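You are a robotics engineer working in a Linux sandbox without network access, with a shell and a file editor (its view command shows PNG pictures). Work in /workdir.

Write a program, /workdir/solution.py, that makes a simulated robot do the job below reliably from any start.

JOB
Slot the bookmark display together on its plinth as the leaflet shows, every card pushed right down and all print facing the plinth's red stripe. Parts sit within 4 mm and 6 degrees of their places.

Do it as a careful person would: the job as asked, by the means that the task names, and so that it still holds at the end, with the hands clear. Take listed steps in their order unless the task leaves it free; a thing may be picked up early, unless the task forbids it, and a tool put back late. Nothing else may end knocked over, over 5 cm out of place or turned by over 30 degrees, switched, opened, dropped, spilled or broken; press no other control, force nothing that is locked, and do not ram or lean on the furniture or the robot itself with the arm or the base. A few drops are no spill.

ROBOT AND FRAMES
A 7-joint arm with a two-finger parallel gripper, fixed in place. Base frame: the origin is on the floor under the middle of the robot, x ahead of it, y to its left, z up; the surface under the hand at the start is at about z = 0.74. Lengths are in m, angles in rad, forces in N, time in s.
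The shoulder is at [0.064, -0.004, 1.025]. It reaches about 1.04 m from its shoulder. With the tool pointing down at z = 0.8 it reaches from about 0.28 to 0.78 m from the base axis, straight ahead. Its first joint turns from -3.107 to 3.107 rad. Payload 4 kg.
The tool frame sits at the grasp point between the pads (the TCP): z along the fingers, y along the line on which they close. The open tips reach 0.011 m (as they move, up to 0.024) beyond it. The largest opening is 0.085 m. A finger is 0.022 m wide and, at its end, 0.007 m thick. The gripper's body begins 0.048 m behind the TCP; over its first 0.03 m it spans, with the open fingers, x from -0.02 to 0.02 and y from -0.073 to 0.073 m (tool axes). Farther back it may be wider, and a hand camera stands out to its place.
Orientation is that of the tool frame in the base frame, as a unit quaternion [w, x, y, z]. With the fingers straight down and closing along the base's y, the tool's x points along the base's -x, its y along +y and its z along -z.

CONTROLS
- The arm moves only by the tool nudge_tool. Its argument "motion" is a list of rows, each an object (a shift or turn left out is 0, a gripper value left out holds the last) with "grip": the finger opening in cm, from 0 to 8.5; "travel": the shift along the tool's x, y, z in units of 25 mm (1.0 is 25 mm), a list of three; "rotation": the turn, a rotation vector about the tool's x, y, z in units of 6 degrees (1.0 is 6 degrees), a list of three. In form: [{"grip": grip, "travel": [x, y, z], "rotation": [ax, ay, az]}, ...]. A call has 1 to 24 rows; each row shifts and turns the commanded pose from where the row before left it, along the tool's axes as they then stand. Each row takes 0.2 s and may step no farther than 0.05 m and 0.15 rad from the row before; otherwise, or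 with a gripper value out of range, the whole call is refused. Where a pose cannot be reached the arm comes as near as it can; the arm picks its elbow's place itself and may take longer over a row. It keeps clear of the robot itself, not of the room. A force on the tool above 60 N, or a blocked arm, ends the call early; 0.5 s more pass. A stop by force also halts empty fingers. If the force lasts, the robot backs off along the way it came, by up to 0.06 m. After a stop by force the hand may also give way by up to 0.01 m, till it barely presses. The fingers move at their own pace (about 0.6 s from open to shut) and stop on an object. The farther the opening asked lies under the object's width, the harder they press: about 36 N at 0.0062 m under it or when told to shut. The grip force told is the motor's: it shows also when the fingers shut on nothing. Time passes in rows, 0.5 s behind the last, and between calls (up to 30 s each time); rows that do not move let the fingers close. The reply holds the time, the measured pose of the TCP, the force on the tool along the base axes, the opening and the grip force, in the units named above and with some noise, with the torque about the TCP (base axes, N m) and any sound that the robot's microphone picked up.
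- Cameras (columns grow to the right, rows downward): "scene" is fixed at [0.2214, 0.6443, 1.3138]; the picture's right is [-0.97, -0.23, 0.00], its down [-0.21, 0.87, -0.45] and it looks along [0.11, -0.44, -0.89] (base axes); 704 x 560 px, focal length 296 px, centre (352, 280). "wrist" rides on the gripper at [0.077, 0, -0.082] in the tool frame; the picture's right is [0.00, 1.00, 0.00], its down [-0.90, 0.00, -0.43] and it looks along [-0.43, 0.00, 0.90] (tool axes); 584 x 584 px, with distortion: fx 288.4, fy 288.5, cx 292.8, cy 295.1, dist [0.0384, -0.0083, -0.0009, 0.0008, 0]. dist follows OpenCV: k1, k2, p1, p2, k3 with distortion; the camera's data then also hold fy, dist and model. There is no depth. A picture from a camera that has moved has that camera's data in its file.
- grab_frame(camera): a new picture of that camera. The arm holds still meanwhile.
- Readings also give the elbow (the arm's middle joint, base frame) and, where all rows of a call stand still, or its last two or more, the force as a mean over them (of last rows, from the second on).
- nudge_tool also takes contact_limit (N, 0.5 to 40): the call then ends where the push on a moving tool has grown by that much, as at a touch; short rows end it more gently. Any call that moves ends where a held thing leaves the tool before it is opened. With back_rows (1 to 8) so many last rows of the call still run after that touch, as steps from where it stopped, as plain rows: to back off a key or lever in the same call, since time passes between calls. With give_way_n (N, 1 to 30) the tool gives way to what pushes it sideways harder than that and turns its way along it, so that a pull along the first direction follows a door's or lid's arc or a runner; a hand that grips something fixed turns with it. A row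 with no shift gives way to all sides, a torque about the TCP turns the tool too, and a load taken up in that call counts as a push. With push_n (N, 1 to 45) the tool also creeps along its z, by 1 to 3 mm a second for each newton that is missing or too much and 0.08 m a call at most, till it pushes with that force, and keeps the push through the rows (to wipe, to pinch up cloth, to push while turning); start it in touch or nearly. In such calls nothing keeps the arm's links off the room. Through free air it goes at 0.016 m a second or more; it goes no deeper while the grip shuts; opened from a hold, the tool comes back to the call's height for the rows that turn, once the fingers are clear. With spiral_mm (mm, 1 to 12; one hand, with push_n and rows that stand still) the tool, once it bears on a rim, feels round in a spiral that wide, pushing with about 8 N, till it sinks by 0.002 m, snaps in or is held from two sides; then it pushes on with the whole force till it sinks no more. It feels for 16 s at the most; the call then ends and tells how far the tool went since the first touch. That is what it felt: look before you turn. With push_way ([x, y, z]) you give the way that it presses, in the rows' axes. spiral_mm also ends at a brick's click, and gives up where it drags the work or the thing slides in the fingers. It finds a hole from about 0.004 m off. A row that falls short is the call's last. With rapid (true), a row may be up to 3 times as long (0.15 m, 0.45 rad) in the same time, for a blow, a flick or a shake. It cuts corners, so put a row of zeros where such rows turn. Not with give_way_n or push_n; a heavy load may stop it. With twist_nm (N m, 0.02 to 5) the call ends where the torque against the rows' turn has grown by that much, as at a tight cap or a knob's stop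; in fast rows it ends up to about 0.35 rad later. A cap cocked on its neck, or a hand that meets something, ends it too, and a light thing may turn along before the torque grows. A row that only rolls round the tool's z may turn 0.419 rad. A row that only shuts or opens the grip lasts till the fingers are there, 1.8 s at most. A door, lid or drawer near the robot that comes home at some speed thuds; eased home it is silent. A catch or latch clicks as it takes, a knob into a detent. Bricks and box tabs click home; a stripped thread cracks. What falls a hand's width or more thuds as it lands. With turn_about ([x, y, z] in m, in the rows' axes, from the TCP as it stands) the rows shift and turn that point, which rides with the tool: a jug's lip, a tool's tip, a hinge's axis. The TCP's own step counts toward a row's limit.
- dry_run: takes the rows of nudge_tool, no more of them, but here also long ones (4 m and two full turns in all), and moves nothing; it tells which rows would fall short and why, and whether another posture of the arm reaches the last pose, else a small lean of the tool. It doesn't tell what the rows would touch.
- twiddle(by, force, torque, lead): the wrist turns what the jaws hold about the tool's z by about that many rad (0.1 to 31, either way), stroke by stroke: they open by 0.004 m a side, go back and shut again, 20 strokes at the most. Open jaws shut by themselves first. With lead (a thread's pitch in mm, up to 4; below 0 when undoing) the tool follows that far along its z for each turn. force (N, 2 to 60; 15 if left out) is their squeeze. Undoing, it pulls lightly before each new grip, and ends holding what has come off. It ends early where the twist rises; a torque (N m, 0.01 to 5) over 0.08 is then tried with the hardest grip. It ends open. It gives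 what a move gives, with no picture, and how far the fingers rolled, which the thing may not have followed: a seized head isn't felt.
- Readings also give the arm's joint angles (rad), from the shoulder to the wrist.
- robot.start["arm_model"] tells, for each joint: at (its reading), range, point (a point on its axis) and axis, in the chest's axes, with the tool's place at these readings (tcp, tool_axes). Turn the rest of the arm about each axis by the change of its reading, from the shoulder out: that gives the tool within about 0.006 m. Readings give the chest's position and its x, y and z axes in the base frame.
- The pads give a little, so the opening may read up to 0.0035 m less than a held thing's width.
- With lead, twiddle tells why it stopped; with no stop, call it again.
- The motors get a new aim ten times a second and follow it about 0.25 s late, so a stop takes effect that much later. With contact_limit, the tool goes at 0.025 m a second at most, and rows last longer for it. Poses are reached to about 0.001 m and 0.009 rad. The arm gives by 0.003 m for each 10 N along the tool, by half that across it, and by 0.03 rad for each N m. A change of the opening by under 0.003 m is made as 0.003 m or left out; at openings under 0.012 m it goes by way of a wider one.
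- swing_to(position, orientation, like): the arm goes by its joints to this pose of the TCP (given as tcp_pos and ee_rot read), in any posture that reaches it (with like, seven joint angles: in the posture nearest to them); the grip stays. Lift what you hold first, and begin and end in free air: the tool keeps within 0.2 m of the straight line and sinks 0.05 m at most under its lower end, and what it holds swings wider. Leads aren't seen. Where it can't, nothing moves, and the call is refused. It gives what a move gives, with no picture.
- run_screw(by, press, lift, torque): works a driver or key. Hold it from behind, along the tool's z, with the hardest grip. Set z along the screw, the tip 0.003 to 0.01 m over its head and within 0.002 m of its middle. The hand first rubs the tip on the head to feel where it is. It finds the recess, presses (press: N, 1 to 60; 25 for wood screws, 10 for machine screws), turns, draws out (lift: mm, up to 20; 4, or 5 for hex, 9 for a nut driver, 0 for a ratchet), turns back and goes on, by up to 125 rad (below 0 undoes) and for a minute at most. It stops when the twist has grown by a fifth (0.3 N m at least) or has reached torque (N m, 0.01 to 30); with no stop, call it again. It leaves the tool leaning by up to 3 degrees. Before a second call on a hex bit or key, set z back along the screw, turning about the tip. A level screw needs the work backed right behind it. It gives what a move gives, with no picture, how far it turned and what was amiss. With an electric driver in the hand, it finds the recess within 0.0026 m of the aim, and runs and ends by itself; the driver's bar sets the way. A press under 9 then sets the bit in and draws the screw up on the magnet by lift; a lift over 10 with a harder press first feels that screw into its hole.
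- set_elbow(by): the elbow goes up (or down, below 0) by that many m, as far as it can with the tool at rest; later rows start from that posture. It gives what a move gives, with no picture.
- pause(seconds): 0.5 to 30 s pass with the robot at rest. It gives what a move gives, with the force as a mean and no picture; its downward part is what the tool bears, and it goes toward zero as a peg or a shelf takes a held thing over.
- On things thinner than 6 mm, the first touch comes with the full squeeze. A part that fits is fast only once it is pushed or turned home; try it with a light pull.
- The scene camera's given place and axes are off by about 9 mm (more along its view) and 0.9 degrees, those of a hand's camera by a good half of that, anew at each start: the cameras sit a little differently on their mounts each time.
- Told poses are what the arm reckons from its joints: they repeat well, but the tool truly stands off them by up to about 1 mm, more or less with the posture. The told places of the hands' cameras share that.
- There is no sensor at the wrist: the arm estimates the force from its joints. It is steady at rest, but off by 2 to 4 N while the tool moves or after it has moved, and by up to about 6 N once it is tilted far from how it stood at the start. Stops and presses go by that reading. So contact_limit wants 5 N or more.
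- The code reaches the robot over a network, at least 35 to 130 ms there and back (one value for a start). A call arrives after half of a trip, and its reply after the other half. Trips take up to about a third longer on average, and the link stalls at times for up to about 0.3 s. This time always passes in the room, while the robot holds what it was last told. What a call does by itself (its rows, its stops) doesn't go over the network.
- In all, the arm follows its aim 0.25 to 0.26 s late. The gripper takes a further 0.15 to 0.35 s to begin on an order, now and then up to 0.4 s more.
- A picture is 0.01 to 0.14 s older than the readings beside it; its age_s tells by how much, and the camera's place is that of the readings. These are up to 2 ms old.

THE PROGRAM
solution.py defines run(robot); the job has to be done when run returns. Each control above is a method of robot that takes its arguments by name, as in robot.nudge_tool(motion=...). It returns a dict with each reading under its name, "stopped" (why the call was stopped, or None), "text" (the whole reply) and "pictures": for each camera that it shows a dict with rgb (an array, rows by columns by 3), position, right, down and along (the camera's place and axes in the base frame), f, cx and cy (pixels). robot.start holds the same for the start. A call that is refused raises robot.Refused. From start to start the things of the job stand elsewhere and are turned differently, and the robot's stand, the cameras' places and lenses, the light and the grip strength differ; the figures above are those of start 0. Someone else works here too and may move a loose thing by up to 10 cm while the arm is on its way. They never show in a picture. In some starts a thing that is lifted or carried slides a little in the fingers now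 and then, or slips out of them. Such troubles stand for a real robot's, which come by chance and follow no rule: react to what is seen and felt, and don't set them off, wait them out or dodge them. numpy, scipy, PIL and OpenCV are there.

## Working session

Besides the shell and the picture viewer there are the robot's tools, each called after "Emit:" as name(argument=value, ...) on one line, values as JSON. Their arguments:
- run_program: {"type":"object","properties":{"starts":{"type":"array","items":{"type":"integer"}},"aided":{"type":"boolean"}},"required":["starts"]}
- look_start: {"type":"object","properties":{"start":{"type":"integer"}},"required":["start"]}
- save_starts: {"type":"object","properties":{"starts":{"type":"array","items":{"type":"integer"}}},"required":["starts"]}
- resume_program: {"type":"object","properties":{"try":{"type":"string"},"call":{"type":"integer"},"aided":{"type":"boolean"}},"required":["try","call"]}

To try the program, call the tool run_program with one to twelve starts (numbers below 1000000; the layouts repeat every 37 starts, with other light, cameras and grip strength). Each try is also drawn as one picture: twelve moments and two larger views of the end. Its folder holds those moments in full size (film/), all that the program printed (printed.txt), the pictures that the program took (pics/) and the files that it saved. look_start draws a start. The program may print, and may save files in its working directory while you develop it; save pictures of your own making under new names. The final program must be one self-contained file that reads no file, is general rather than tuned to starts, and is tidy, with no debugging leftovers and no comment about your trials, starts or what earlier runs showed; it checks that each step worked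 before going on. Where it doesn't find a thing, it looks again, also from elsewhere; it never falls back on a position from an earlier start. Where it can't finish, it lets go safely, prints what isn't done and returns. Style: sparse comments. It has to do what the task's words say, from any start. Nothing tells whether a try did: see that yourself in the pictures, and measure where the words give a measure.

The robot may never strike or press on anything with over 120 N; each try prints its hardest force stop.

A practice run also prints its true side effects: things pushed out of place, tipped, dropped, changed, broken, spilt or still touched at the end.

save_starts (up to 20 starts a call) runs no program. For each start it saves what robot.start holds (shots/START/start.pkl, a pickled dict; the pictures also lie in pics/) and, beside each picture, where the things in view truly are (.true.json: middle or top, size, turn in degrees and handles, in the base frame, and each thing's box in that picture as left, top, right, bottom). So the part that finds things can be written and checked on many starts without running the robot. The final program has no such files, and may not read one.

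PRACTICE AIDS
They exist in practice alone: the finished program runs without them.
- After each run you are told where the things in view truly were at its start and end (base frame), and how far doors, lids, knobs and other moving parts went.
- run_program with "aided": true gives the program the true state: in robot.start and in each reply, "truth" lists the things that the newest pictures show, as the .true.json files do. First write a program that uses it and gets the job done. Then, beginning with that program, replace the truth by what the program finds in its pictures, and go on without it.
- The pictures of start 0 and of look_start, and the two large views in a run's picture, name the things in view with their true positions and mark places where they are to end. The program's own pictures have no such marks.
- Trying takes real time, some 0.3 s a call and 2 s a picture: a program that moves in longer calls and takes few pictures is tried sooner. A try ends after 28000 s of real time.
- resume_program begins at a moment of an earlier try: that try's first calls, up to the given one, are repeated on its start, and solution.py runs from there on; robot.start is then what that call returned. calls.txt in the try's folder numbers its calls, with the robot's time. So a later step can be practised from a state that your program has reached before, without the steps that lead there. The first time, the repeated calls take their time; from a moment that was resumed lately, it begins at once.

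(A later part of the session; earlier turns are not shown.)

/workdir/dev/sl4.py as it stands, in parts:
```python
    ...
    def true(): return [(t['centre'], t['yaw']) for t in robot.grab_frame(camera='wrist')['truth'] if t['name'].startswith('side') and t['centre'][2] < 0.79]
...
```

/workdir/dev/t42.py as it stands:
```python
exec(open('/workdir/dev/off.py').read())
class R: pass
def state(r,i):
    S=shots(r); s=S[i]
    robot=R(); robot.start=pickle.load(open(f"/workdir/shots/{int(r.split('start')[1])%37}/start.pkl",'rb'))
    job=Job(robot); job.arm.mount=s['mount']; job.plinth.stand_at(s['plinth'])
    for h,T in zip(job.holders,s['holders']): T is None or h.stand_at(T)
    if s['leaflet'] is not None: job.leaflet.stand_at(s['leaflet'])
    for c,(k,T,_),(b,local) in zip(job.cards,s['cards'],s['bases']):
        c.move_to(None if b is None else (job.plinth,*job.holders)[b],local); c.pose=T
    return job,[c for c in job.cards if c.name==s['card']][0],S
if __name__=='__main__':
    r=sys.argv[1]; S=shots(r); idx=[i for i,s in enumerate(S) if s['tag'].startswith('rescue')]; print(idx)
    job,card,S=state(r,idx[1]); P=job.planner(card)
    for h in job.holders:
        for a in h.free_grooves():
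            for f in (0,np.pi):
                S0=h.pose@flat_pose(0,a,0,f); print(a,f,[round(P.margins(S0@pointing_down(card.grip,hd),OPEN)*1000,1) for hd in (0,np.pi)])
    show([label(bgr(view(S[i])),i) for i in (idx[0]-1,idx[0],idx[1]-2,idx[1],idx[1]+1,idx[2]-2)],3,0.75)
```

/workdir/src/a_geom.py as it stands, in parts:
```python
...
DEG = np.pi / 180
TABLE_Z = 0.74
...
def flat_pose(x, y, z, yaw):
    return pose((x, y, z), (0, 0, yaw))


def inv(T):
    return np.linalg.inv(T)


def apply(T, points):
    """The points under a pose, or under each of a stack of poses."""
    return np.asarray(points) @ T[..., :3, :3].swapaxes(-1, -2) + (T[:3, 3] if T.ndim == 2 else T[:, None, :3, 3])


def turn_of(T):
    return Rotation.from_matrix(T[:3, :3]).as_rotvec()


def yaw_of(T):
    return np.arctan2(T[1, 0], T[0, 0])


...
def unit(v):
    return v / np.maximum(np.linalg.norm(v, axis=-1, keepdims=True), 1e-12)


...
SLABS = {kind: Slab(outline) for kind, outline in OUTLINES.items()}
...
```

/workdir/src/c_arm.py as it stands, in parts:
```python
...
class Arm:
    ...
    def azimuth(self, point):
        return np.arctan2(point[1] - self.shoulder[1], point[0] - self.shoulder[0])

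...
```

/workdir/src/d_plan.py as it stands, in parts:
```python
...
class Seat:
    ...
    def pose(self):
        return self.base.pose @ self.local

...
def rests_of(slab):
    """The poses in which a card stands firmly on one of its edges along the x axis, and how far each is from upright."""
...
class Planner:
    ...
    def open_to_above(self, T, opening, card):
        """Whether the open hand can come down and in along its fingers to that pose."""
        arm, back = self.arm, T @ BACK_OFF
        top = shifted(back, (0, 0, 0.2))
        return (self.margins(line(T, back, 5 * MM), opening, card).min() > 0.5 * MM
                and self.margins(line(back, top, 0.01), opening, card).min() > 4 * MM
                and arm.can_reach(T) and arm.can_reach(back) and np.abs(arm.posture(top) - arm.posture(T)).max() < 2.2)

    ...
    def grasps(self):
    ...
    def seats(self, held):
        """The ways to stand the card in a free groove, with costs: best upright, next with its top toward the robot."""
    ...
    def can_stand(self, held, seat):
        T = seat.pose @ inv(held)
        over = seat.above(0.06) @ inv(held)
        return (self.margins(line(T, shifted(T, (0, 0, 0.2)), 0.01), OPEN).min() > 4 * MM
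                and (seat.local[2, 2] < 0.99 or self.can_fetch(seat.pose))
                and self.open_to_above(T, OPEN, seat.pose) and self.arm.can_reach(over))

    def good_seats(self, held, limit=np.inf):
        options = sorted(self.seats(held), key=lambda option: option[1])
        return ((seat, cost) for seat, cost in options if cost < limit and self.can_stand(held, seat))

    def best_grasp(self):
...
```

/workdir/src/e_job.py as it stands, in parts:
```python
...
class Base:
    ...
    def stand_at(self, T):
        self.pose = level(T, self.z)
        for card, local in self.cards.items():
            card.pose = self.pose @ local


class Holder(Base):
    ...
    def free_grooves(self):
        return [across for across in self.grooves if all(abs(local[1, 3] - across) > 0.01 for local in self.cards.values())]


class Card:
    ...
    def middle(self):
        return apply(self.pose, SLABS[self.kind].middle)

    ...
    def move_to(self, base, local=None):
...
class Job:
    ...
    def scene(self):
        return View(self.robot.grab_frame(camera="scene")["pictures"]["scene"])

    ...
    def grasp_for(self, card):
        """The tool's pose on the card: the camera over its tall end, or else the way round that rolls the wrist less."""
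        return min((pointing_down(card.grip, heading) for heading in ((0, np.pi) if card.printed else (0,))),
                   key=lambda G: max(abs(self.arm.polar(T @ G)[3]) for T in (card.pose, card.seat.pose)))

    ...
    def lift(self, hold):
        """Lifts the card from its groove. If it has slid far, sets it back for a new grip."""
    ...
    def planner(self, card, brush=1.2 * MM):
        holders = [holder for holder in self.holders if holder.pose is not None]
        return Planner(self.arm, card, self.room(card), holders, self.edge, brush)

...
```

View /workdir/v/m.png

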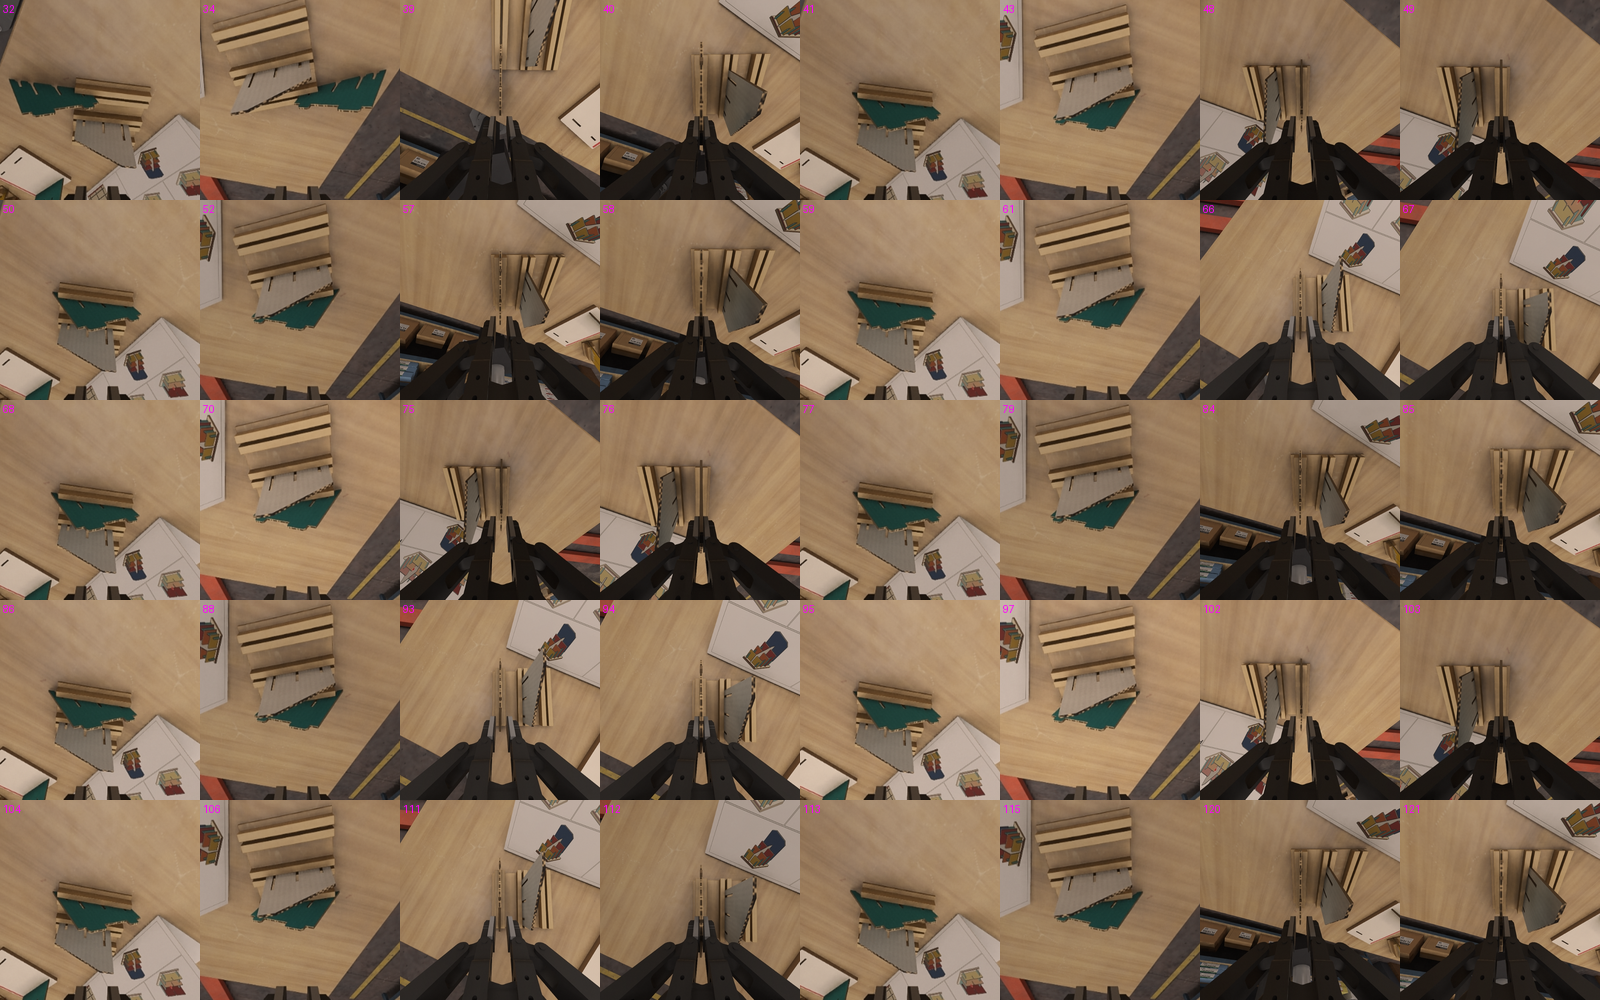

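```bash
cd /workdir && cat mk; echo ------; cat dev/t93.py; echo ------; cat dev/res4.py; echo ------; cat dev/res5.py; echo -----; cat dev/xlib.py; echo -----; cat dev/inject.py; echo ----; cat dev/ed.py; ls dev | tr '\n' ' '
```

```text
#!/bin/bash
cd /workdir; cat src/*.py dev/dbg.py "$@" > solution.py
------
exec(open("/workdir/dev/t60.py").read().rsplit("if __name__",1)[0])
import collections
def stuck(r):
    S=shots(r); i=[i for i,s in enumerate(S) if s.get('last') is not None][-1]
    job,card,S=state(r,i); job.edge=S[i]['edge']
    for b,T in zip((job.plinth,*job.holders,job.leaflet),S[i]['state']):
        if T is not None: b.stand_at(T)
    card.pose=S[i]['last']
    if job.holders[0].pose is None:
        vs=[view(s) for s in S[12:19]]; h=job.holders[0]
        for yaw in (45,-135):
            h.stand_at(flat_pose(.286,.539,0,yaw*DEG))
            f=fit_standing(vs,h.parts,h.pose,0.008,[(card.kind,card.pose)]+job.around(but=h)); print(yaw,f.share)
            if f.good(.5): h.stand_at(f.pose); break
    return job,card
if __name__=='__main__':
    job,card=stuck('099_start88'); P=job.planner(card); H=inv(job.holders[0].pose)
    print('slope',np.linalg.norm(card.pose[:2,1]),'hull in holder',(apply(H@card.pose,P.slab.hull)*1000).round().tolist())
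    print('edge',(apply(inv(job.edge),card.middle)*1000).round(), 'holder yaw vs edge',np.degrees(yaw_of(inv(job.edge)@job.holders[0].pose)))
    G=P.grasps(); C=collections.Counter(); arm=job.arm
    for g in G:
        T=card.pose@g.approach; back=T@BACK_OFF; top=shifted(back,(0,0,.2))
        if P.margins(line(T,back,5*MM),g.opening,card.pose).min()<=.5*MM: k='in'
        elif P.margins(line(back,top,.01),g.opening,card.pose).min()<=4*MM: k='above'
        elif not arm.can_reach(T): k='reach'
        elif not arm.can_reach(back): k='reach back'
        elif np.abs(arm.posture(top)-arm.posture(T)).max()>=2.2: k='flip'
        elif not P.lift(g): k='lift'
        elif not list(islice(P.good_seats(g.held),1)): k='seat'
        else: k='ok'
        C[k,tuple(((H@T)[:3,2]*2).round()/2+0.)]+=1
    for k,v in sorted(C.items()): print(k[0],list(map(float,k[1])),v)
------

# practice only: surveys anew, then recovers the first side card from where it lies
def run(robot):
    first = pickle.load(open('/workdir/shots/14/start.pkl', 'rb'))
    for k in ('arm_model', 'chest position'): robot.start.setdefault(k, first[k])
    job = Job(robot); card = job.cards[0]; card.move_to(None); LAST['card'] = card.name
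    card.pose = flat_pose(0.32, 0.5, 0.757, -0.75)
    try:
        job.survey(); job.holders[0].stand_at(flat_pose(.289, .537, 0, 47 * DEG)); job.place(card)
    except Unfinished as why: print('Not done:', why)
    finally: pickle.dump(SHOTS, open('shots.pkl', 'wb'))
------

def run(robot):
    r = '101_start22'; job = boot(robot, r, 22); card = job.cards[1]; card.move_to(None)
    card.pose = [s['last'] for s in pickle.load(open(f'/workdir/runs/{r}/shots.pkl', 'rb')) if s.get('last') is not None][0]
    try: job.place(card); print('placed')
    except Unfinished as why: print('Not done:', why)
    finally: pickle.dump(SHOTS, open('shots.pkl', 'wb'))
-----


import pickle
def boot(robot, run, start, call=10 ** 9):
    """A Job in the state of a stored shot."""
    first = pickle.load(open(f'/workdir/shots/{start % 37}/start.pkl', 'rb'))
    for key in ('arm_model', 'chest position'): robot.start.setdefault(key, first[key])
    if 'tcp_pos' not in robot.start: robot.start.update(robot.pause(seconds=0.5))
    job = Job(robot)
    s = pickle.load(open(f'/workdir/runs/{run}/shots.pkl', 'rb'))
    s = [x for x in s if x['tool'] is not None and x['time'] <= robot.start['time'] + 0.5][-1]
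    job.arm.mount = s['mount']
    job.plinth.stand_at(s['plinth'])
    for h, T in zip(job.holders, s['holders']): h.stand_at(T)
    if s.get('leaflet') is not None: job.leaflet.stand_at(s['leaflet'])
    for i, (c, (k, T, placed)) in enumerate(zip(job.cards, s['cards'])):
        if 'bases' in s:
            b, local = s['bases'][i]
            c.move_to(None if b is None else (job.plinth, *job.holders)[b], local)
        elif placed: c.move_to(job.plinth, c.seat.local)
        c.pose = T
    LAST['card'] = s['card']
    def view(x):
        T = x['told']
        v = View(dict(rgb=cv2.imdecode(x['rgb'], 1), f=x['focal'][0], fy=x['focal'][1], cx=x['centre'][0], cy=x['centre'][1], dist=x['dist'], position=T[:3, 3], right=T[:3, 0], down=T[:3, 1], along=T[:3, 2]), inv(T) @ x['tool'], x['opening'])
        v.mount = s['mount']; return v
    S = pickle.load(open(f'/workdir/runs/{run}/shots.pkl', 'rb'))
    job.edge = table_edge([view(x) for x in S if x['tag'].startswith('crossview')][:2], job.arm.azimuth(job.plinth.pose[:3, 3]))
    return job
def truth(job, kind):
    job.arm.look()
    ts = [t for t in LAST['truth'] if t['name'].startswith(kind)]
    log("   ", kind, [(t['centre'], t['yaw'], t.get('tilt')) for t in ts], 'tcp', job.arm.reading['tcp_pos'], 'F', job.arm.reading['wrist_force'])
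    return ts[0] if ts else None
-----

# practice only: opens the fingers once, at a random point of one carry
_init0 = Job.__init__
def init_inject(self, robot):
    _init0(self, robot)
    rng = np.random.default_rng(int(np.asarray(robot.start['pictures']['scene']['rgb'], np.int64).sum()) + SALT)
    state = dict(card=self.cards[rng.choice(CHOICE)].name, rows=int(rng.integers(0, 3) if rng.random() < 0.45 else rng.integers(3, 24)))
    nudge = robot.nudge_tool
    def wrapped(**kw):
        names = []
        f = sys._getframe(1)
        while f: names.append(f.f_code.co_name); f = f.f_back
        if state['card'] == LAST.get('card') and state['rows'] is not None and 'travel' in names and 'carry' in names:
            rows = kw['motion']
            if len(rows) < 24: state['rows'] = min(state['rows'], len(rows) - 1)
            if state['rows'] < len(rows):
                i, state['rows'] = state['rows'], None
                i = min(i, 18)
                nudge(motion=rows[:i] + [dict(rows[i], grip=1.2)] + rows[i + 1:i + 4] + [{}] * 2)
                r = dict(nudge(motion=[{'grip': 0}]))
                r['stopped'] = 'the held thing left the tool'
                return r
            state['rows'] -= len(rows)
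        return nudge(**kw)
    robot.nudge_tool = wrapped
Job.__init__ = init_inject
_place = Job.place
def place_once(self, card):
    _place(self, card)
    if 'drop' in LAST: raise Unfinished('(test ends here) recovered')
Job.place = place_once
----
def sub(f,a,b):
    s=open(f).read(); assert s.count(a)==1,(f,a,s.count(a)); open(f,'w').write(s.replace(a,b))
G,V,A,F,H,P,J=('/workdir/src/'+n+'.py' for n in ('a_geom','b_view','c_arm','d_find','d_hunt','d_plan','e_job'))
base.py cal0.py cases.json chk_outline.py dbg.py dbg_v1.py e1.py e10.py e11.py e2.py e20.py e21.py e22.py e3.py e4.py e5.py e6.py e7.py e8.py e9.py ed.py film.py final_054.py final_094.py final_098.py final_104.py fr.py from.json hunt_lines.py inject.py k1.py lay.py lim.py log.py meas.py modes.txt off.py ov.py res.py res2.py res3.py res4.py res5.py sc.py sh2.py sl.py sl2.py sl3.py sl4.py src_v1 src_v2 src_v3 src_v4 src_v5 src_v6 stands.json t20.py t21.py t22.py t24.py t30.py t31.py t40.py t41.py t42.py t43.py t50.py t51.py t60.py t61.py t70.py t71.py t72.py t80.py t81.py t82.py t90.py t91.py t92.py t93.py t94.py t95.py trk.py true30.pkl vis0.py xlib.py 
```

```bash
cd /workdir && cat src/c_arm.py; sed -n 1,140p src/a_geom.py
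```

```text
POLE_AZIMUTH = 1.35


def reading_pose(reading):
    w, x, y, z = reading["ee_rot"]
    return pose(reading["tcp_pos"], Rotation.from_quat([x, y, z, w]).as_rotvec())


def pointing_down(at, heading, pitch=0.0):
    """The tool with its x along the heading; a pitch swings the fingers toward that heading."""
    return flat_pose(*at, heading) @ pose(turn=(np.pi, 0, 0)) @ pose(turn=(0, pitch, 0))


def fingertip(opening):
    """How far beyond the TCP the tips reach."""
    return np.sqrt(0.0571 ** 2 - (opening / 2 - 0.0054) ** 2) - 0.0325


@cache
def hand_spheres(opening):
    """The middles and radii of spheres that stand for the hand, its cameras and the wrist."""
    gap, tip = opening / MM / 2, fingertip(opening) / MM
    finger = [(x, gap + 3.25, tip - z, 3.25) for x in (-7.75, 0, 7.75) for z in (3.25, 10, 17, 25, 34)]
    finger += [(x, gap + 8, tip - z, 4.5) for x in (-3.5, 3.5) for z in (10.5, 19, 28, 36)]
    outer = [(gap + 8, tip - 41), (gap + 26, tip - 51), (56 + gap / 6, -64 - gap / 2)]
    finger += [(x, y, z, 8) for x in (-6, 6) for a, b in zip(outer, outer[1:]) for y, z in np.linspace(a, b, 4)[1:]]
    finger += [(x, y, z, 8) for x in (-13, 13) for y, z in np.linspace((gap + 7, tip - 45), (13, -55), 4)]
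    finger += [(0, 45, -80, 20), (60, 25, -165, 32)]
    body = [(80, 0, -100, 32), (0, 0, -90, 42)] + [(0, 0, z, 55) for z in range(-135, -330, -45)]
    spheres = np.vstack([finger, np.multiply(finger, (1, -1, 1, 1)), body]) * MM
    return spheres[:, :3], spheres[:, 3]


def zyz(matrix):
    """Euler angles about z, y and z."""
    return (np.arctan2(matrix[1, 2], matrix[0, 2]), np.arccos(np.clip(matrix[2, 2], -1, 1)),
            np.arctan2(matrix[2, 1], -matrix[2, 0]))


class Arm:
    """Moves the tool to poses in the base frame, keeping count of the pose that the robot aims at."""

    def __init__(self, robot):
        self.robot = robot
        self.reading = robot.start
        self.aim = self.tool
        self.mount = np.eye(4)
        self.tool_seats = []
        self.emptied_at = None
        self.model = model = robot.start["arm_model"]
        self.chest = np.array(robot.start["chest position"])
        points = np.array(model["point"])
        self.shoulder = self.chest + (points[0][0], points[0][1], points[1][2])
        self.upper, self.fore, self.hand = (np.linalg.norm(a - b) for a, b in (
            (points[3], points[1]), (points[5], points[3]), (model["tcp"], points[5])))
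        self.limits = np.array(model["range"])

    @property
    def tool(self):
        return reading_pose(self.reading)

    def azimuth(self, point):
        return np.arctan2(point[1] - self.shoulder[1], point[0] - self.shoulder[0])

    def slack(self, T):
        """How much farther the arm could stretch at this pose."""
        return self.upper + self.fore - np.linalg.norm(apply(T, (0, 0, -self.hand)) - self.shoulder)

    def joints(self, T, swivel=0.0):
        """Joint angles for a pose, with the elbow swung aside from straight up by the swivel."""
        reach = apply(T, (0, 0, -self.hand)) - self.shoulder
        span = np.clip(np.linalg.norm(reach), 0.15, self.upper + self.fore - 1e-4)
        side = Rotation.from_rotvec(swivel * unit(reach)).apply(unit(np.cross((0, 0, 1), reach)))
        lift = np.arccos((self.upper ** 2 + span ** 2 - self.fore ** 2) / (2 * self.upper * span))
        bend = np.arccos((span ** 2 - self.upper ** 2 - self.fore ** 2) / (2 * self.upper * self.fore))
        upper = Rotation.from_rotvec(-lift * side).apply(unit(reach))
        frame = np.column_stack([np.cross(side, upper), side, upper])
        q1, q2, q3 = zyz(frame)
        if abs(q3) > np.pi / 2:
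            q1, q2, q3 = wrap(q1 + np.pi), -q2, wrap(q3 + np.pi)
        q5, q6, q7 = zyz((frame @ pose(turn=(0, bend, 0))[:3, :3]).T @ T[:3, :3])
        return np.array([q1, q2, -q3, bend, -q5, q6, wrap(np.pi - q7)])

    def tool_for(self, joints):
        T, tool = pose(self.chest), pose(self.model["tcp"])
        tool[:3, :3] = np.transpose(self.model["tool_axes"])
        for angle, at, point, axis in zip(joints, self.model["at"], self.model["point"], self.model["axis"]):
            T = T @ pose(point, (angle - at) * unit(np.array(axis))) @ inv(pose(point))
        return T @ tool

    def note(self, reading):
        """Keeps a reply, and the place where the fingers last came to shut on nothing."""
        if reading["opening"] < 0.002 <= self.reading["opening"]:
            self.emptied_at = reading["tcp_pos"]
        self.reading = reading

    def rows(self, start, end, step):
        turn = turn_of(inv(start) @ end)
        shift = end[:3, 3] - start[:3, 3]
        count = max(1, int(np.ceil(max(np.linalg.norm(shift) / step, np.linalg.norm(turn) / min(0.14, 8 * step)))))
        stops = [shifted(start, shift * i / count) @ pose(turn=turn * i / count) for i in range(count + 1)]
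        return [({"travel": ((inv(a) @ b)[:3, 3] / 0.025).tolist(), "rotation": (turn / count / (6 * DEG)).tolist()}, b)
                for a, b in zip(stops, stops[1:])]

    def move(self, *targets, step=0.035, **options):
        """Straight lines through the targets. False if a touch, a lost grip or the arm's reach ended the move."""
        plan = [row for a, b in zip((self.aim,) + targets, targets) for row in self.rows(a, b, step)]
        for first in range(0, len(plan), 24):
            rows, stops = zip(*plan[first:first + 24])
            self.note(self.robot.nudge_tool(motion=list(rows), **options))
            path, self.aim = (self.aim,) + stops, stops[-1]
            if self.reading["stopped"] or "out of reach" in self.reading["text"]:
                self.aim = self.nearest_on(path) if "row's line" in self.reading["text"] else self.tool
                return False
        return True

    def nearest_on(self, path):
        at = self.tool[:3, 3]
        near = []
        for a, b in zip(path, path[1:]):
            way = b[:3, 3] - a[:3, 3]
            share = np.clip((at - a[:3, 3]) @ way / max(way @ way, 1e-12), -1, 1)
            near.append(shifted(a, share * way) @ pose(turn=max(share, 0) * turn_of(inv(a) @ b)))
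        return min(near, key=lambda T: np.linalg.norm(T[:3, 3] - at))

    def posture(self, T):
        """The joint angles for a pose that best keep the joints off their stops and the elbow off the stand's pole."""
        def cost(option):
            swivel, q = option
            near_stops = np.abs(q[3:]) - self.limits[3:, 1] + (0.15, 0.5, 0.2, 0.6)
            excess = np.maximum(np.r_[near_stops, q[0] - POLE_AZIMUTH, 0.4 - q[5]], 0)
            return swivel ** 2 + 6 * excess @ excess + 0.04 * abs(q[6] - self.reading["joint angles"][6])

        return min(((swivel, self.joints(T, swivel)) for swivel in np.arange(-12, 13) * 0.1), key=cost)[1]

    def can_reach(self, T):
        return self.slack(T) > 0.012 and (np.abs(self.posture(T)) < self.limits[:, 1] - 0.15).all()

    def swing(self, T, like=None):
        """Goes by the joints, which also makes the robot's aim exact again. For free air only."""
        x, y, z, w = Rotation.from_matrix(T[:3, :3]).as_quat()
        like = np.clip(self.posture(T) if like is None else like, *self.limits.T)
        try:
            self.note(self.robot.swing_to(position=T[:3, 3].tolist(), orientation=[w, x, y, z], like=like.tolist()))
        except self.robot.Refused:
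            return False
        self.aim = T if np.linalg.norm(self.tool[:3, 3] - T[:3, 3]) < 1.8 * MM else self.tool
        return not self.reading["stopped"]

    def raised(self, T, height):
        return self.within_reach(shifted(T, (0, 0, max(height - T[2, 3], 0))))

    def go(self, T, height):
        """Up to a height, across by the joints (if need be, in stages) and down to the pose."""
        if self.aim[2, 3] < height - 0.005:
            self.move(self.raised(self.aim, height))
        over = self.raised(T, height)
        if not self.swing(over):
            for joints in np.linspace(self.reading["joint angles"], self.posture(over), 6)[1:-1]:
                self.swing(self.raised(self.tool_for(joints), height), joints)
            if not self.swing(over):
                return self.travel(T, height)
        return T[2, 3] >= height or self.move(self.within_reach(T))

    def within_reach(self, T, pivot=(0, 0, 0)):
        """The pose, with the wrist leaning toward the robot about the pivot as far as it takes to get there."""
        azimuth = self.azimuth(T[:3, 3])
        axis = T[:3, :3].T @ (np.sin(azimuth), -np.cos(azimuth), 0)
        for angle in np.arange(0, 40, 0.5) * DEG:
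            lean = T @ pose(pivot, axis * angle) @ inv(pose(pivot))
            if self.slack(lean) >= 7 * MM:
                break
        return lean

    def polar(self, T, roll=0.0):
        """Azimuth, radius, height, heading against the azimuth (the one nearest to the wrist's roll) and tilt."""
        azimuth = self.azimuth(T[:3, 3])
        heading = np.arctan2(T[1, 0] + T[0, 1], T[0, 0] - T[1, 1])
        tilt = turn_of(inv(pointing_down(T[:3, 3], heading)) @ T)
        radius = np.linalg.norm((T[:3, 3] - self.shoulder)[:2])
        return np.r_[azimuth, radius, T[2, 3], roll + wrap(heading - azimuth - roll), tilt]

    def from_polar(self, azimuth, radius, z, heading, *tilt):
        x, y = self.shoulder[:2] + radius * np.array([np.cos(azimuth), np.sin(azimuth)])
        return self.within_reach(pointing_down((x, y, z), azimuth + heading) @ pose(turn=tilt))

    def travel(self, T, height=0.0):
        """Up to a height, round the base and down to the pose; the wrist never rolls through its stop."""
        here = self.polar(self.aim, self.reading["joint angles"][6])
        there = self.polar(T, self.posture(T)[6])
        up, over = (np.r_[stop[:2], max(stop[2], height), stop[3:]] for stop in (here, there))
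        path = []
        for a, b in ((here, up), (up, over), (over, there)):
            count = int(np.ceil(np.max(np.abs(b - a) / (0.05, 0.03, 0.04, 0.09, 0.07, 0.07, 0.07)) - 0.01))
            path += [self.from_polar(*(a + (b - a) * (i + 1) / count)) for i in range(count)]
        return self.move(*path, step=0.048) if path else True

    def feel_down(self, force, spiral_mm):
        way = self.aim[:3, :3].T @ (0, 0, -1)
        self.note(self.robot.nudge_tool(motion=[{}] * 3, push_n=force, push_way=way.tolist(), spiral_mm=spiral_mm))
        self.aim = self.tool

    def grip(self, opening):
        self.note(self.robot.nudge_tool(motion=[{"grip": opening * 100}]))

    def look(self):
        picture = self.robot.grab_frame(camera="wrist")["pictures"]["wrist"]
        if len(self.tool_seats) < 12:
            seat = inv(View(picture).told) @ self.tool
            self.tool_seats.append(np.r_[seat[:3, 3], turn_of(seat)])
        seat = np.mean(self.tool_seats, 0)
        view = View(picture, pose(seat[:3], seat[3:]), self.reading["opening"])
        view.mount = self.mount
        return view
"""Slots the bookmark display together: two sides, three tiers, the divider and the header."""
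from functools import cache, cached_property
from heapq import heappop, heappush
from itertools import islice, product

import cv2
import numpy as np
from scipy.ndimage import gaussian_filter, gaussian_filter1d
from scipy.optimize import least_squares, linprog
from scipy.spatial.transform import Rotation

MM = 0.001
DEG = np.pi / 180
TABLE_Z = 0.74
PLINTH_TOP = TABLE_Z + 0.012
GROOVE_FLOOR = TABLE_Z + 0.006


def pose(at=(0, 0, 0), turn=(0, 0, 0)):
    """A pose as a 4 by 4 matrix, or a stack of them."""
    T = np.zeros(max(np.shape(at)[:-1], np.shape(turn)[:-1]) + (4, 4))
    T[..., :3, :3] = Rotation.from_rotvec(np.array(turn, float)).as_matrix()
    T[..., :3, 3], T[..., 3, 3] = at, 1
    return T


def flat_pose(x, y, z, yaw):
    return pose((x, y, z), (0, 0, yaw))


def inv(T):
    return np.linalg.inv(T)


def apply(T, points):
    """The points under a pose, or under each of a stack of poses."""
    return np.asarray(points) @ T[..., :3, :3].swapaxes(-1, -2) + (T[:3, 3] if T.ndim == 2 else T[:, None, :3, 3])


def turn_of(T):
    return Rotation.from_matrix(T[:3, :3]).as_rotvec()


def yaw_of(T):
    return np.arctan2(T[1, 0], T[0, 0])


def shifted(T, by):
    return pose(by) @ T


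def unit(v):
    return v / np.maximum(np.linalg.norm(v, axis=-1, keepdims=True), 1e-12)


def wrap(angle):
    return (angle + np.pi) % (2 * np.pi) - np.pi


class Slab:
    """An outline in the x-z plane (mm, anticlockwise), thick along y."""

    CELL = 0.25 * MM

    def __init__(self, outline, thickness=4.0):
        self.outline = np.array(outline, float) * MM
        self.corners = np.insert(self.outline, 1, 0, axis=1)
        self.hull = np.insert(cv2.convexHull(np.float32(self.outline))[:, 0], 1, 0, axis=1).astype(float)
        self.middle = (self.hull.min(0) + self.hull.max(0)) / 2
        self.half = thickness * MM / 2
        self.low = self.outline.min(0) - 2 * MM
        self.high = self.outline.max(0) + 2 * MM
        size = np.ceil((self.high - self.low) / self.CELL).astype(int) + 1
        filled = np.zeros(size[::-1], np.uint8)
        cv2.fillPoly(filled, [np.round((self.outline - self.low) / self.CELL).astype(np.int32)], 1)
        self.depth = self.CELL * (cv2.distanceTransform(filled, cv2.DIST_L2, 3)
                                  - cv2.distanceTransform(1 - filled, cv2.DIST_L2, 3))

    @cached_property
    def weight(self):
        """The centre of mass."""
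        return self.face(5 * MM).mean(0)

    def depth_at(self, xz):
        """How far inside the outline the points lie."""
        cell = np.round((np.clip(xz, self.low, self.high) - self.low) / self.CELL).astype(int)
        return self.depth[cell[..., 1], cell[..., 0]]

    def distance(self, points):
        """How far outside the slab the points lie; below zero inside it."""
        xz = points[..., ::2]
        beyond = np.linalg.norm(xz - np.clip(xz, self.low, self.high), axis=-1)
        flat, across = beyond - self.depth_at(xz), np.abs(points[..., 1]) - self.half
        return np.where((flat > 0) & (across > 0), np.hypot(flat, across), np.maximum(flat, across))

    def face(self, step):
        """A grid of points well inside the outline."""
        grid = np.stack(np.meshgrid(*(np.arange(a + 7 * MM, b, step) for a, b in zip(self.low, self.high))), -1)
        return np.insert(grid[self.depth_at(grid) > 3 * MM], 1, 0, axis=1)

    def rim(self, step, inset=0.0):
        """Points along the outline, with their directions."""
        points, ways = [], []
        for a, b in zip(self.outline, np.roll(self.outline, -1, 0)):
            length = np.linalg.norm(b - a) - 2 * inset
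            count = int(round(length / step))
            way = unit(b - a)
            for i in range(count):
                x, z = a + way * (inset + (i + 0.5) * length / count)
                points.append((x, 0, z))
                ways.append((way[0], 0, way[1]))
        return np.array(points), np.array(ways)

    def blocks(self, points, eye):
        """Whether the slab stands between each point and the eye (all in its own frame)."""
        rays = eye - points
        rays[np.abs(rays) < 1e-9] = 1e-9
        skin = 0.3 * MM
        a = (np.array([self.low[0], skin - self.half, self.low[1]]) - points) / rays
        b = (np.array([self.high[0], self.half - skin, self.high[1]]) - points) / rays
        enter = np.maximum(np.minimum(a, b).max(1), 0)
        leave = np.minimum(np.maximum(a, b).min(1), 1)
        crossing = np.flatnonzero(enter < leave)
        t = enter[crossing, None] + (leave - enter)[crossing, None] * np.linspace(0, 1, 32)
        along = points[crossing, None] + t[..., None] * rays[crossing, None]
        blocked = np.zeros(len(points), bool)
        blocked[crossing] = (self.depth_at(along[..., ::2]) > 2 * skin).any(1)
        return blocked


SLOT, FLARE, FLARE_DEPTH = 2.2, 5.2, 4.0
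SIDE_X = 62.0
ROW_Y = (-48.0, -9.0, 29.0, 49.0)
TABS = ((-52.0, -32.0), (16.0, 50.0))
TAB_DEPTH = 11.0


def slot_from_below(x, depth):
    return [(x - FLARE, 0), (x - SLOT, FLARE_DEPTH), (x - SLOT, depth),
            (x + SLOT, depth), (x + SLOT, FLARE_DEPTH), (x + FLARE, 0)]
```

```bash
cd /workdir && cat dev/t60.py | head -50; echo ----; cat dev/lay.py | head -30; echo ---; ls shots | wc -l; ls shots/25 shots/25/pics; python3 -c "
import json,glob
d=json.load(open(glob.glob('shots/25/pics/*scene.true.json')[0]))
for t in (d if isinstance(d,list) else d['things']): print({k:t[k] for k in t if k in('name','centre','yaw','middle','turn')})
"; sed -n 140,215p src/a_geom.py; nproc
```

```text
exec(open("/workdir/dev/t51.py").read().rsplit("if __name__",1)[0])
import json
def picview(run,n,ref):
    d=json.load(open(f'/workdir/runs/{run}/pics/{n:03d}_wrist.json')); d['rgb']=cv2.imread(f'/workdir/runs/{run}/pics/{n:03d}_wrist.png')[:,:,::-1]
    v=View(d,inv(ref['told'])@ref['tool'],OPEN); v.mount=ref['mount']; return v
def lost53():
    r='055_start53'; S=shots(r); i=[i for i,s in enumerate(S) if s['tag'].startswith('watch<sight<carry')][0]
    job,card,S=state(r,i); job.edge=S[i]['edge']
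    f='/tmp/lost_53.pkl'
    if not os.path.exists(f):
        vs=[picview('054_start53',n,S[i]) for n in (55,57,60,62,65,67,70)]
        job.take_stock(vs); room=job.room(card)
        fit=max((Fit(vs,card.parts,T,(4*MM,)*3+(0.03,)*3,(0.01,)*3+(0.1,)*3,room) for T in hunt(vs,card.kind,room,np.array([.5,.35,.75]),0.08,[card.pose])),key=lambda f:(f.share-.45)*f.count)
        print(fit.share,fit.count)
        pickle.dump((fit.pose,[b.pose for b in (job.plinth,*job.holders,job.leaflet)]),open(f,'wb'))
    card.pose,B=pickle.load(open(f,'rb'))
    for b,T in zip((job.plinth,*job.holders,job.leaflet),B): b.stand_at(T)
    return job,card
if __name__=='__main__':
    job,card=lost53(); print(card.middle*1000,card.pose[:3,1])
    P=job.planner(card); s=Slide(P)
    for heading in job.arm.azimuth(s.spot) + np.array([0, -45, 45, -90, 90, -135, 135,180]) * DEG:
        descent = [s.tool((0, 0), heading, above) for above in np.arange(0.2, 0.005, -0.01)]
        print(np.degrees(heading).round(), P.margins(np.array(descent), 0).min()*1000)
    for j in range(3,-8,-1): print(' '.join(f"{'d' if s.state((i,j))[0] else 'p'}{s.state((i,j))[1]*1000:5.1f}" for i in range(-14,3)))
    show([draw(job,card,None,'53')],1)
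----

# practice only: lays the held side card over from its seat, then recovers it
def run(robot):
    job = boot(robot, '054_start53', 53)
    card, arm = job.cards[0], job.arm
    card.move_to(None)
    foot = job.plinth.pose @ pose((LAY_X, 0, 0))
    held = inv(card.seat.pose) @ (card.seat.pose @ pointing_down(card.grip, 0))
    def at(h, lean): return foot @ pose((0, 0, h), (0, lean * DEG, 0)) @ pose((0, 0, 0.011), (0, 0, np.pi / 2)) @ held
    arm.move(at(0.03, 0), at(0.003, 25))
    arm.grip(0.03); arm.move(arm.aim @ BACK_OFF); arm.grip(OPEN)
    card.pose = shifted(card.seat.pose, (0.03, -0.03, 0))
    try:
        job.place(card)
    except Unfinished as why:
        print('Not done:', why)
    finally:
        pickle.dump(SHOTS, open('shots.pkl', 'wb'))
        print('t', job.arm.reading['time'], 'calls', LAST['calls'])
LAY_X = 0.055
---
37
shots/25:
pics
start.pkl

shots/25/pics:
000_scene.json
000_scene.png
000_scene.true.json
000_wrist.json
000_wrist.png
000_wrist.true.json
{'name': 'display plinth', 'centre': [0.447, 0.286, 0.746], 'yaw': 34.0}
{'name': 'yellow tier card', 'centre': [0.519, 0.115, 0.781], 'yaw': -75.0}
{'name': 'orange tier card', 'centre': [0.566, 0.127, 0.793], 'yaw': -75.0}
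{'name': 'red tier card', 'centre': [0.612, 0.139, 0.804], 'yaw': -75.0}
{'name': 'header card', 'centre': [0.659, 0.152, 0.818], 'yaw': -75.0}
{'name': 'side card', 'centre': [0.337, 0.5, 0.809], 'yaw': -15.0}
{'name': 'side card', 'centre': [0.231, 0.529, 0.809], 'yaw': -15.0}
{'name': 'divider card', 'centre': [0.281, 0.505, 0.813], 'yaw': -15.0}
{'name': 'grooved card holder', 'centre': [0.589, 0.133, 0.753], 'yaw': -75.0}
            (x + SLOT, depth), (x + SLOT, FLARE_DEPTH), (x + FLARE, 0)]


def slot_from_above(x, lip, floor):
    return [(x + FLARE, lip), (x + SLOT, lip - FLARE_DEPTH), (x + SLOT, floor),
            (x - SLOT, floor), (x - SLOT, lip - FLARE_DEPTH), (x - FLARE, lip)]


def side_outline():
    def top(x):
        return 81.0 + x * 35.0 / 64
    outline = [(-64, 0)]
    for a, b in TABS:
        outline += [(a, 0), (a, 3 - TAB_DEPTH), (a + 3, -TAB_DEPTH), (b - 3, -TAB_DEPTH), (b, 3 - TAB_DEPTH), (b, 0)]
    outline += [(64, 0), (64, top(64))]
    for x, floor in zip(ROW_Y[::-1], (82, 50, 40, 27)):
        outline += [(x + FLARE, top(x + FLARE))] + slot_from_above(x, top(x - FLARE), floor)
    return outline + [(-64, top(-64))]


def cross_outline(slot_depth, top):
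    return [(-78, 0)] + slot_from_below(-SIDE_X, slot_depth) + slot_from_below(SIDE_X, slot_depth) + [(78, 0)] + top


def tier_outline(height, slot_depth, floor):
    return cross_outline(slot_depth, [(78, height)] + slot_from_above(0, height, floor) + [(-78, height)])


def divider_outline():
    slots = [point for x, depth in zip(ROW_Y, (38.5, 55, 71)) for point in slot_from_below(x, depth)]
    return [(-63, 0)] + slots + [(43, 0), (43, 135), (20, 135), (-63, 81)]


def box(x0, x1, z0, z1):
    return [(x0, z0), (x1, z0), (x1, z1), (x0, z1)]


GROOVE = [(-20, -6), (20, -6), (20, 0), (12.3, 0), (12.3, 20), (2.3, 20), (2.3, 0),
          (-2.3, 0), (-2.3, 20), (-12.3, 20), (-12.3, 0), (-20, 0)]
OUTLINES = dict(side=side_outline(), divider=divider_outline(), yellow=tier_outline(69, 26, 38.5),
                orange=tier_outline(93, 39, 55), red=tier_outline(115, 49, 71),
                header=cross_outline(26, [(78, 129), (51, 145), (-51, 145), (-78, 129)]))
PRINTED = ("yellow", "orange", "red", "header")
SLABS = {kind: Slab(outline) for kind, outline in OUTLINES.items()}
SLABS.update(groove=Slab(GROOVE, 140), block=Slab(box(-85, 85, -72, 72), 12), leaflet=Slab(box(-210, 210, 0, 297), 6))


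def clearance(solids, points):
    """How far the points are from the nearest solid; solids are (kind, pose) pairs."""
    return np.min([SLABS[kind].distance(apply(inv(T), points)) for kind, T in solids if kind in SLABS], 0)


class Edges:
    """Points on a body's edges; each has a direction and the normals of the two faces that meet there.

    An edge of a white area also has the way toward its darker side."""

    def __init__(self, points, ways, first, second, darker=None):
        self.points, self.ways = np.array(points, float), np.array(ways, float)
        self.first, self.second = (np.broadcast_to(normal, self.points.shape) for normal in (first, second))
        self.darker = None if darker is None else np.array(darker, float)


def slab_edges(slab, above=-1.0):
    points, ways = slab.rim(2.5 * MM, 0.6 * MM)
    outward = np.cross(ways, (0, -1, 0))
    parts = [(points + (0, sign * slab.half, 0), ways, outward, np.tile((0, sign, 0), (len(points), 1)))
             for sign in (-1, 1)]
    corners = slab.corners
    after = np.cross(unit(np.roll(corners, -1, 0) - corners), (0, -1, 0))
    for y in np.linspace(-1, 1, max(3, int(slab.half / (2 * MM)))) * (slab.half - 1.4 * MM):
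        parts.append((corners + (0, y, 0), np.tile((0, 1, 0), (len(corners), 1)), np.roll(after, 1, 0), after))
    columns = [np.concatenate(column) for column in zip(*parts)]
    return Edges(*(column[columns[0][:, 2] > above] for column in columns))


2
```

```bash
cd /workdir && grep -l "true.json" dev/*.py | tr '\n' ' '; echo; cat dev/t70.py | head -60
```

```text
exec(open('/workdir/dev/t42.py').read().split("if __name__")[0])
def at_plan(r,i):
    job,card,S=state(r,i); s=S[i]
    job.edge=s['edge']
    for b,T in zip((job.plinth,*job.holders,job.leaflet),s['state']): b.stand_at(T)
    card.move_to(None); card.pose=s['last']
    return job,card
if __name__=='__main__':
    job,card=at_plan('070_start8',54)
    P=job.planner(card)
    print([ (h.free_grooves(), [c.name for c in h.cards]) for h in job.holders])
    from collections import Counter
    why=Counter(); t0=time.time()
    for g in P.grasps():
        up=[(s,c) for s,c in P.seats(g.held) if s.local[2,2]>.99]
        if not up: why['no upright']+=1; continue
        if not P.open_to_above(card.pose@g.approach,g.opening,card.pose): why['approach']+=1; continue
        if not P.lift(g): why['lift']+=1; continue
        for s,c in up:
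            T=s.pose@inv(g.held); later=s.pose@pointing_down(card.grip,0)
            r=(P.margins(line(T, shifted(T, (0, 0, 0.2)), 0.01), OPEN).min()*1000,P.margins(later, OPEN)*1000,P.open_to_above(T, OPEN, s.pose),job.arm.can_reach(s.above(.06)@inv(g.held)))
            if abs(g.approach[1,2])<.01: print(f'{g.cost:.1f} {c:.1f}',g.approach[:3,3]*1000,job.holders.index(s.base),s.local[1,3],np.round(r,1))
        why['seat']+=1
    print(why,time.time()-t0)
```

```bash
cd /workdir && grep -n "def table_edge" -A28 src/*.py | cut -d- -f3- | head -45; cat > dev/t96.py <<'E'
import glob,json,pickle,sys,time,os
exec(''.join(open(f).read() for f in sorted(glob.glob(os.environ.get('SRC','/workdir/src')+'/*.py'))))
class Fake:
    def __init__(s,n): s.start=pickle.load(open(f'/workdir/shots/{n}/start.pkl','rb'))
def layout(n):
    job=Job(Fake(n)); things=[]
    for f in glob.glob(f'/workdir/shots/{n}/pics/*.true.json'):
        d=json.load(open(f)); things+=d if isinstance(d,list) else d['things']
    def at(name): return np.unique([t['centre'] for t in things if t['name'].startswith(name)],axis=0)
    sides,div=at('side card'),at('divider')
    y,h=at('yellow'),at('header')
    if len(sides)<2 or not len(div) or not len(y) or not len(h): return None
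    c=sides.mean(0); a=unit(sides[1]-sides[0]); x=np.cross(a,(0,0,1)); x*=-np.sign(x@(div[0]-c))
    job.holders[0].stand_at(flat_pose(*c,np.arctan2(x[1],x[0])))
    x=np.cross(unit((h[0]-y[0])*(1,1,0)),(0,0,1)); job.holders[1].stand_at(flat_pose(*(h[0]+y[0])/2,np.arctan2(x[1],x[0])))
    p=[t for t in things if t['name']=='display plinth'][0]; job.plinth.stand_at(flat_pose(*p['centre'],p['yaw']*DEG))
    job.edge=flat_pose(0,0,TABLE_Z,job.arm.azimuth(p['centre'])-np.pi/2)
    return job
def turn_to(job,i):
    for c in job.cards[:i]: c.move_to(job.plinth,c.seat.local)
    card=job.cards[i]; card.move_to(None); return card
if __name__=='__main__':
    print([n for n in range(37) if layout(n) is None])
    for k in ('side','divider','yellow','orange','red','header'):
        print(k,[(round(np.degrees(a)),round(np.degrees(turn_of(T)[1]))) for T,a in rests_of(SLABS[k])])
    job=layout(25); card=turn_to(job,1); H=job.holders[0]; print(H.pose[:3,3],np.degrees(yaw_of(H.pose)))
E
python3 dev/t96.py
```

```text
src/d_find.py:29:def table_edge(views, azimuth):
    """The pose of the table's near edge, with x along it and y across the table."""
    across = np.arange(0.15, 0.6, 2 * MM)
    grid = np.stack(np.meshgrid(np.arange(-0.4, 0.4, 0.01), across, TABLE_Z), -1)[:, :, 0]
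    likes = [np.minimum(2 * likeness(view, "wood"), 1) for view in views]
    yaws = azimuth + np.arange(-120, -60, 0.5) * DEG
    wood = np.array([blend(views, likes, apply(flat_pose(0, 0, 0, yaw), grid)).mean(1) for yaw in yaws])
    rise = gaussian_filter1d(wood, 1.5, order=1)
    turn, step = np.unravel_index(rise.argmax(), rise.shape)
    return flat_pose(0, 0, TABLE_Z, yaws[turn]) @ pose((0, across[step], 0))


def marks_of(kind, T):
    """Points that show a part's colour and points just outside of it, as (hue, point, weight)."""
    if kind == "plinth":
        grid = np.array([(x, y, 0) for x in (-94, -76, -40, 0, 40, 76, 94) for y in (-81, -57, -20, 20, 63, 81)]) * MM
        outside = (np.abs(grid[:, :2]) > (0.085, 0.072)).any(1)
        groups = [(kind, grid[~outside], 1), (kind, grid[outside], -1),
                  ("stripe", [(x * MM, -66.8 * MM, 0) for x in range(-70, 71, 20)], 1)]
    elif kind == "leaflet":
        grid = np.array([(x, 0, z) for x in (-225, *range(-195, 196, 65), 225) for z in (-15, 15, 60, 120)]) * MM
        inside = SLABS[kind].distance(grid) < 0
        groups = [(kind, grid[inside], 1), (kind, grid[~inside], -1)]
    else:
        heights = np.arange(0.78, 0.98, 0.012) - T[2, 3]
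        grid = np.array([(x, 0, z) for x in np.arange(-7, 8) * 0.012 for z in heights])
        depth = SLABS[kind].depth_at(grid[:, ::2])
        outside = np.array([cv2.pointPolygonTest(cv2.convexHull(np.float32(OUTLINES[kind])), (x / MM, z / MM), True)
                            for x, _, z in grid])
[]
side [(0, 0), (90, 90), (151, -151), (90, -90)]
divider [(0, 0), (90, 90), (147, -147), (90, -90)]
yellow [(0, 0), (90, 90), (180, 180), (90, -90)]
orange [(0, 0), (90, 90), (180, 180), (90, -90)]
red [(0, 0), (90, 90), (180, 180), (90, -90)]
header [(0, 0), (90, 90), (180, 180), (90, -90)]
[0.284  0.5145 0.746 ] 74.69915442755
```

```bash
cd /workdir && cat > dev/t97.py <<'E'
exec(open('/workdir/dev/t96.py').read().rsplit("if __name__",1)[0])
import collections
def name(job,seat):
    r=seat.local; facing=0 if r[1,1]>0 else 180
    rest=inv(flat_pose(0,0,0,facing*DEG))@r
    return f"H{job.holders.index(seat.base)} g{r[1,3]*1000:.0f} f{facing} r{np.degrees(turn_of(rest)[1]):.0f}"
def case99():
    job=layout(25); card=turn_to(job,1); H=job.holders[0]; H.stand_at(flat_pose(.297,.524,0,70*DEG))
    return job,card,H
if __name__=='__main__':
  job,card,H=case99()
  for facing in (0,np.pi):
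    card.pose=H.pose@flat_pose(0,.055,0,facing)@list(rests_of(SLABS['side']))[2][0]
    print('facing',facing,card.middle.round(3),'tall end',apply(card.pose,(.064,0,.116)).round(3))
    P=job.planner(card); best={}; t0=time.time(); why=collections.Counter()
    for g in sorted(P.grasps(),key=lambda g:g.cost):
        opts=[(s,c) for s,c in P.seats(g.held) if g.cost+c<best.get(name(job,s),(99,))[0]-.3]
        if not opts: continue
        up=[s for s,c in opts if s.local[2,2]>.99]
        if not P.open_to_above(card.pose@g.approach,g.opening,card.pose): why['approach']+=bool(up); continue
        if not P.lift(g): why['lift']+=bool(up); continue
        for s,c in opts:
            if P.can_stand(g.held,s): best[name(job,s)]=(g.cost+c,g.cost,c)
        why['seat']+=bool(up)
    for k,v in sorted(best.items(),key=lambda kv:kv[1]): print('  ',k,np.round(v,1))
    print(why,time.time()-t0)
E
python3 dev/t97.py
```

```text
facing 0 [0.246 0.545 0.771] tall end [0.217 0.464 0.746]
   H0 g55 f0 r-151 [11.5  0.1 11.3]
   H0 g-55 f0 r-151 [11.5  0.1 11.4]
   H0 g-55 f180 r-90 [12.9  0.3 12.6]
   H0 g55 f180 r-90 [12.9  0.5 12.4]
   H0 g-55 f180 r-151 [13.4  0.1 13.2]
   H0 g55 f180 r-151 [13.4  0.1 13.2]
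Counter({'approach': 491, 'lift': 114, 'seat': 0}) 52.18589687347412
facing 3.141592653589793 [0.244 0.54  0.771] tall end [0.274 0.622 0.746]
   H0 g55 f0 r-151 [11.5  0.1 11.3]
   H0 g-55 f0 r-151 [11.5  0.1 11.4]
   H0 g-55 f180 r-151 [13.4  0.1 13.2]
   H0 g55 f180 r-151 [13.4  0.1 13.2]
   H0 g-55 f180 r-90 [14.3  1.6 12.7]
   H0 g55 f180 r-90 [16.6  3.9 12.8]
Counter({'approach': 692, 'seat': 0, 'lift': 0}) 58.78315258026123
```

```bash
cd /workdir && cp -r src dev/src_v7 && cat > dev/t98.py <<'E'
exec(open('/workdir/dev/t97.py').read().rsplit("if __name__",1)[0])
part=int(sys.argv[1]); rng=np.random.default_rng(part); out=open(f'/tmp/one_{part}.jsonl','w'); t00=time.time()
while time.time()-t00<500:
    n=int(rng.integers(37)); i=int(rng.choice([0,1,0,1,2,3,4,5,6])); job=layout(n); card=turn_to(job,i)
    H=job.holders[0 if i in(0,1,5) else 1]; g=rng.choice(H.free_grooves()); f=rng.choice([0,np.pi]); r=int(rng.integers(1,4))
    rest,askew=list(rests_of(SLABS[card.kind]))[r]
    card.pose=H.pose@flat_pose(0,g,0,f)@rest; t0=time.time()
    P=job.planner(card); G=P.best_grasp(); nxt=None
    if G: seat=next(P.good_seats(G.held))[0]; nxt='up' if seat.local[2,2]>.99 else 'same' if np.abs(seat.pose-card.pose)[:3,:3].max()<.3 else name(job,seat)
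    out.write(json.dumps(dict(n=n,i=i,g=float(g),f=float(f),r=r,askew=round(np.degrees(askew)),away=float(card.pose[:2,2]@unit(card.pose[:2,3])),nxt=nxt,t=time.time()-t0))+'\n'); out.flush()
E
export OMP_NUM_THREADS=1 OPENBLAS_NUM_THREADS=1; (timeout 570 python3 dev/t98.py 0 & timeout 570 python3 dev/t98.py 1; wait); python3 - <<'E'
import json,collections
R=[json.loads(l) for p in (0,1) for l in open(f'/tmp/one_{p}.jsonl')]
print(len(R))
C=collections.defaultdict(collections.Counter)
for r in R: C[r['askew'],round(r['away']*2)/2+0.][r['nxt'] if r['nxt'] in('up','same',None) else 'other']+=1
for k in sorted(C): print(k,dict(C[k]))
E
```

```text
128
(90, -1.0) {'up': 20, 'same': 4}
(90, -0.5) {'up': 15}
(90, 0.0) {'up': 16, 'other': 1}
(90, 0.5) {'other': 3, 'up': 6}
(90, 1.0) {'up': 10, 'other': 10}
(147, -0.5) {'other': 2}
(147, 0.5) {'other': 4}
(151, -0.5) {'up': 1, 'other': 8, 'same': 1}
(151, 0.5) {'other': 4}
(180, 0.0) {'other': 23}
```

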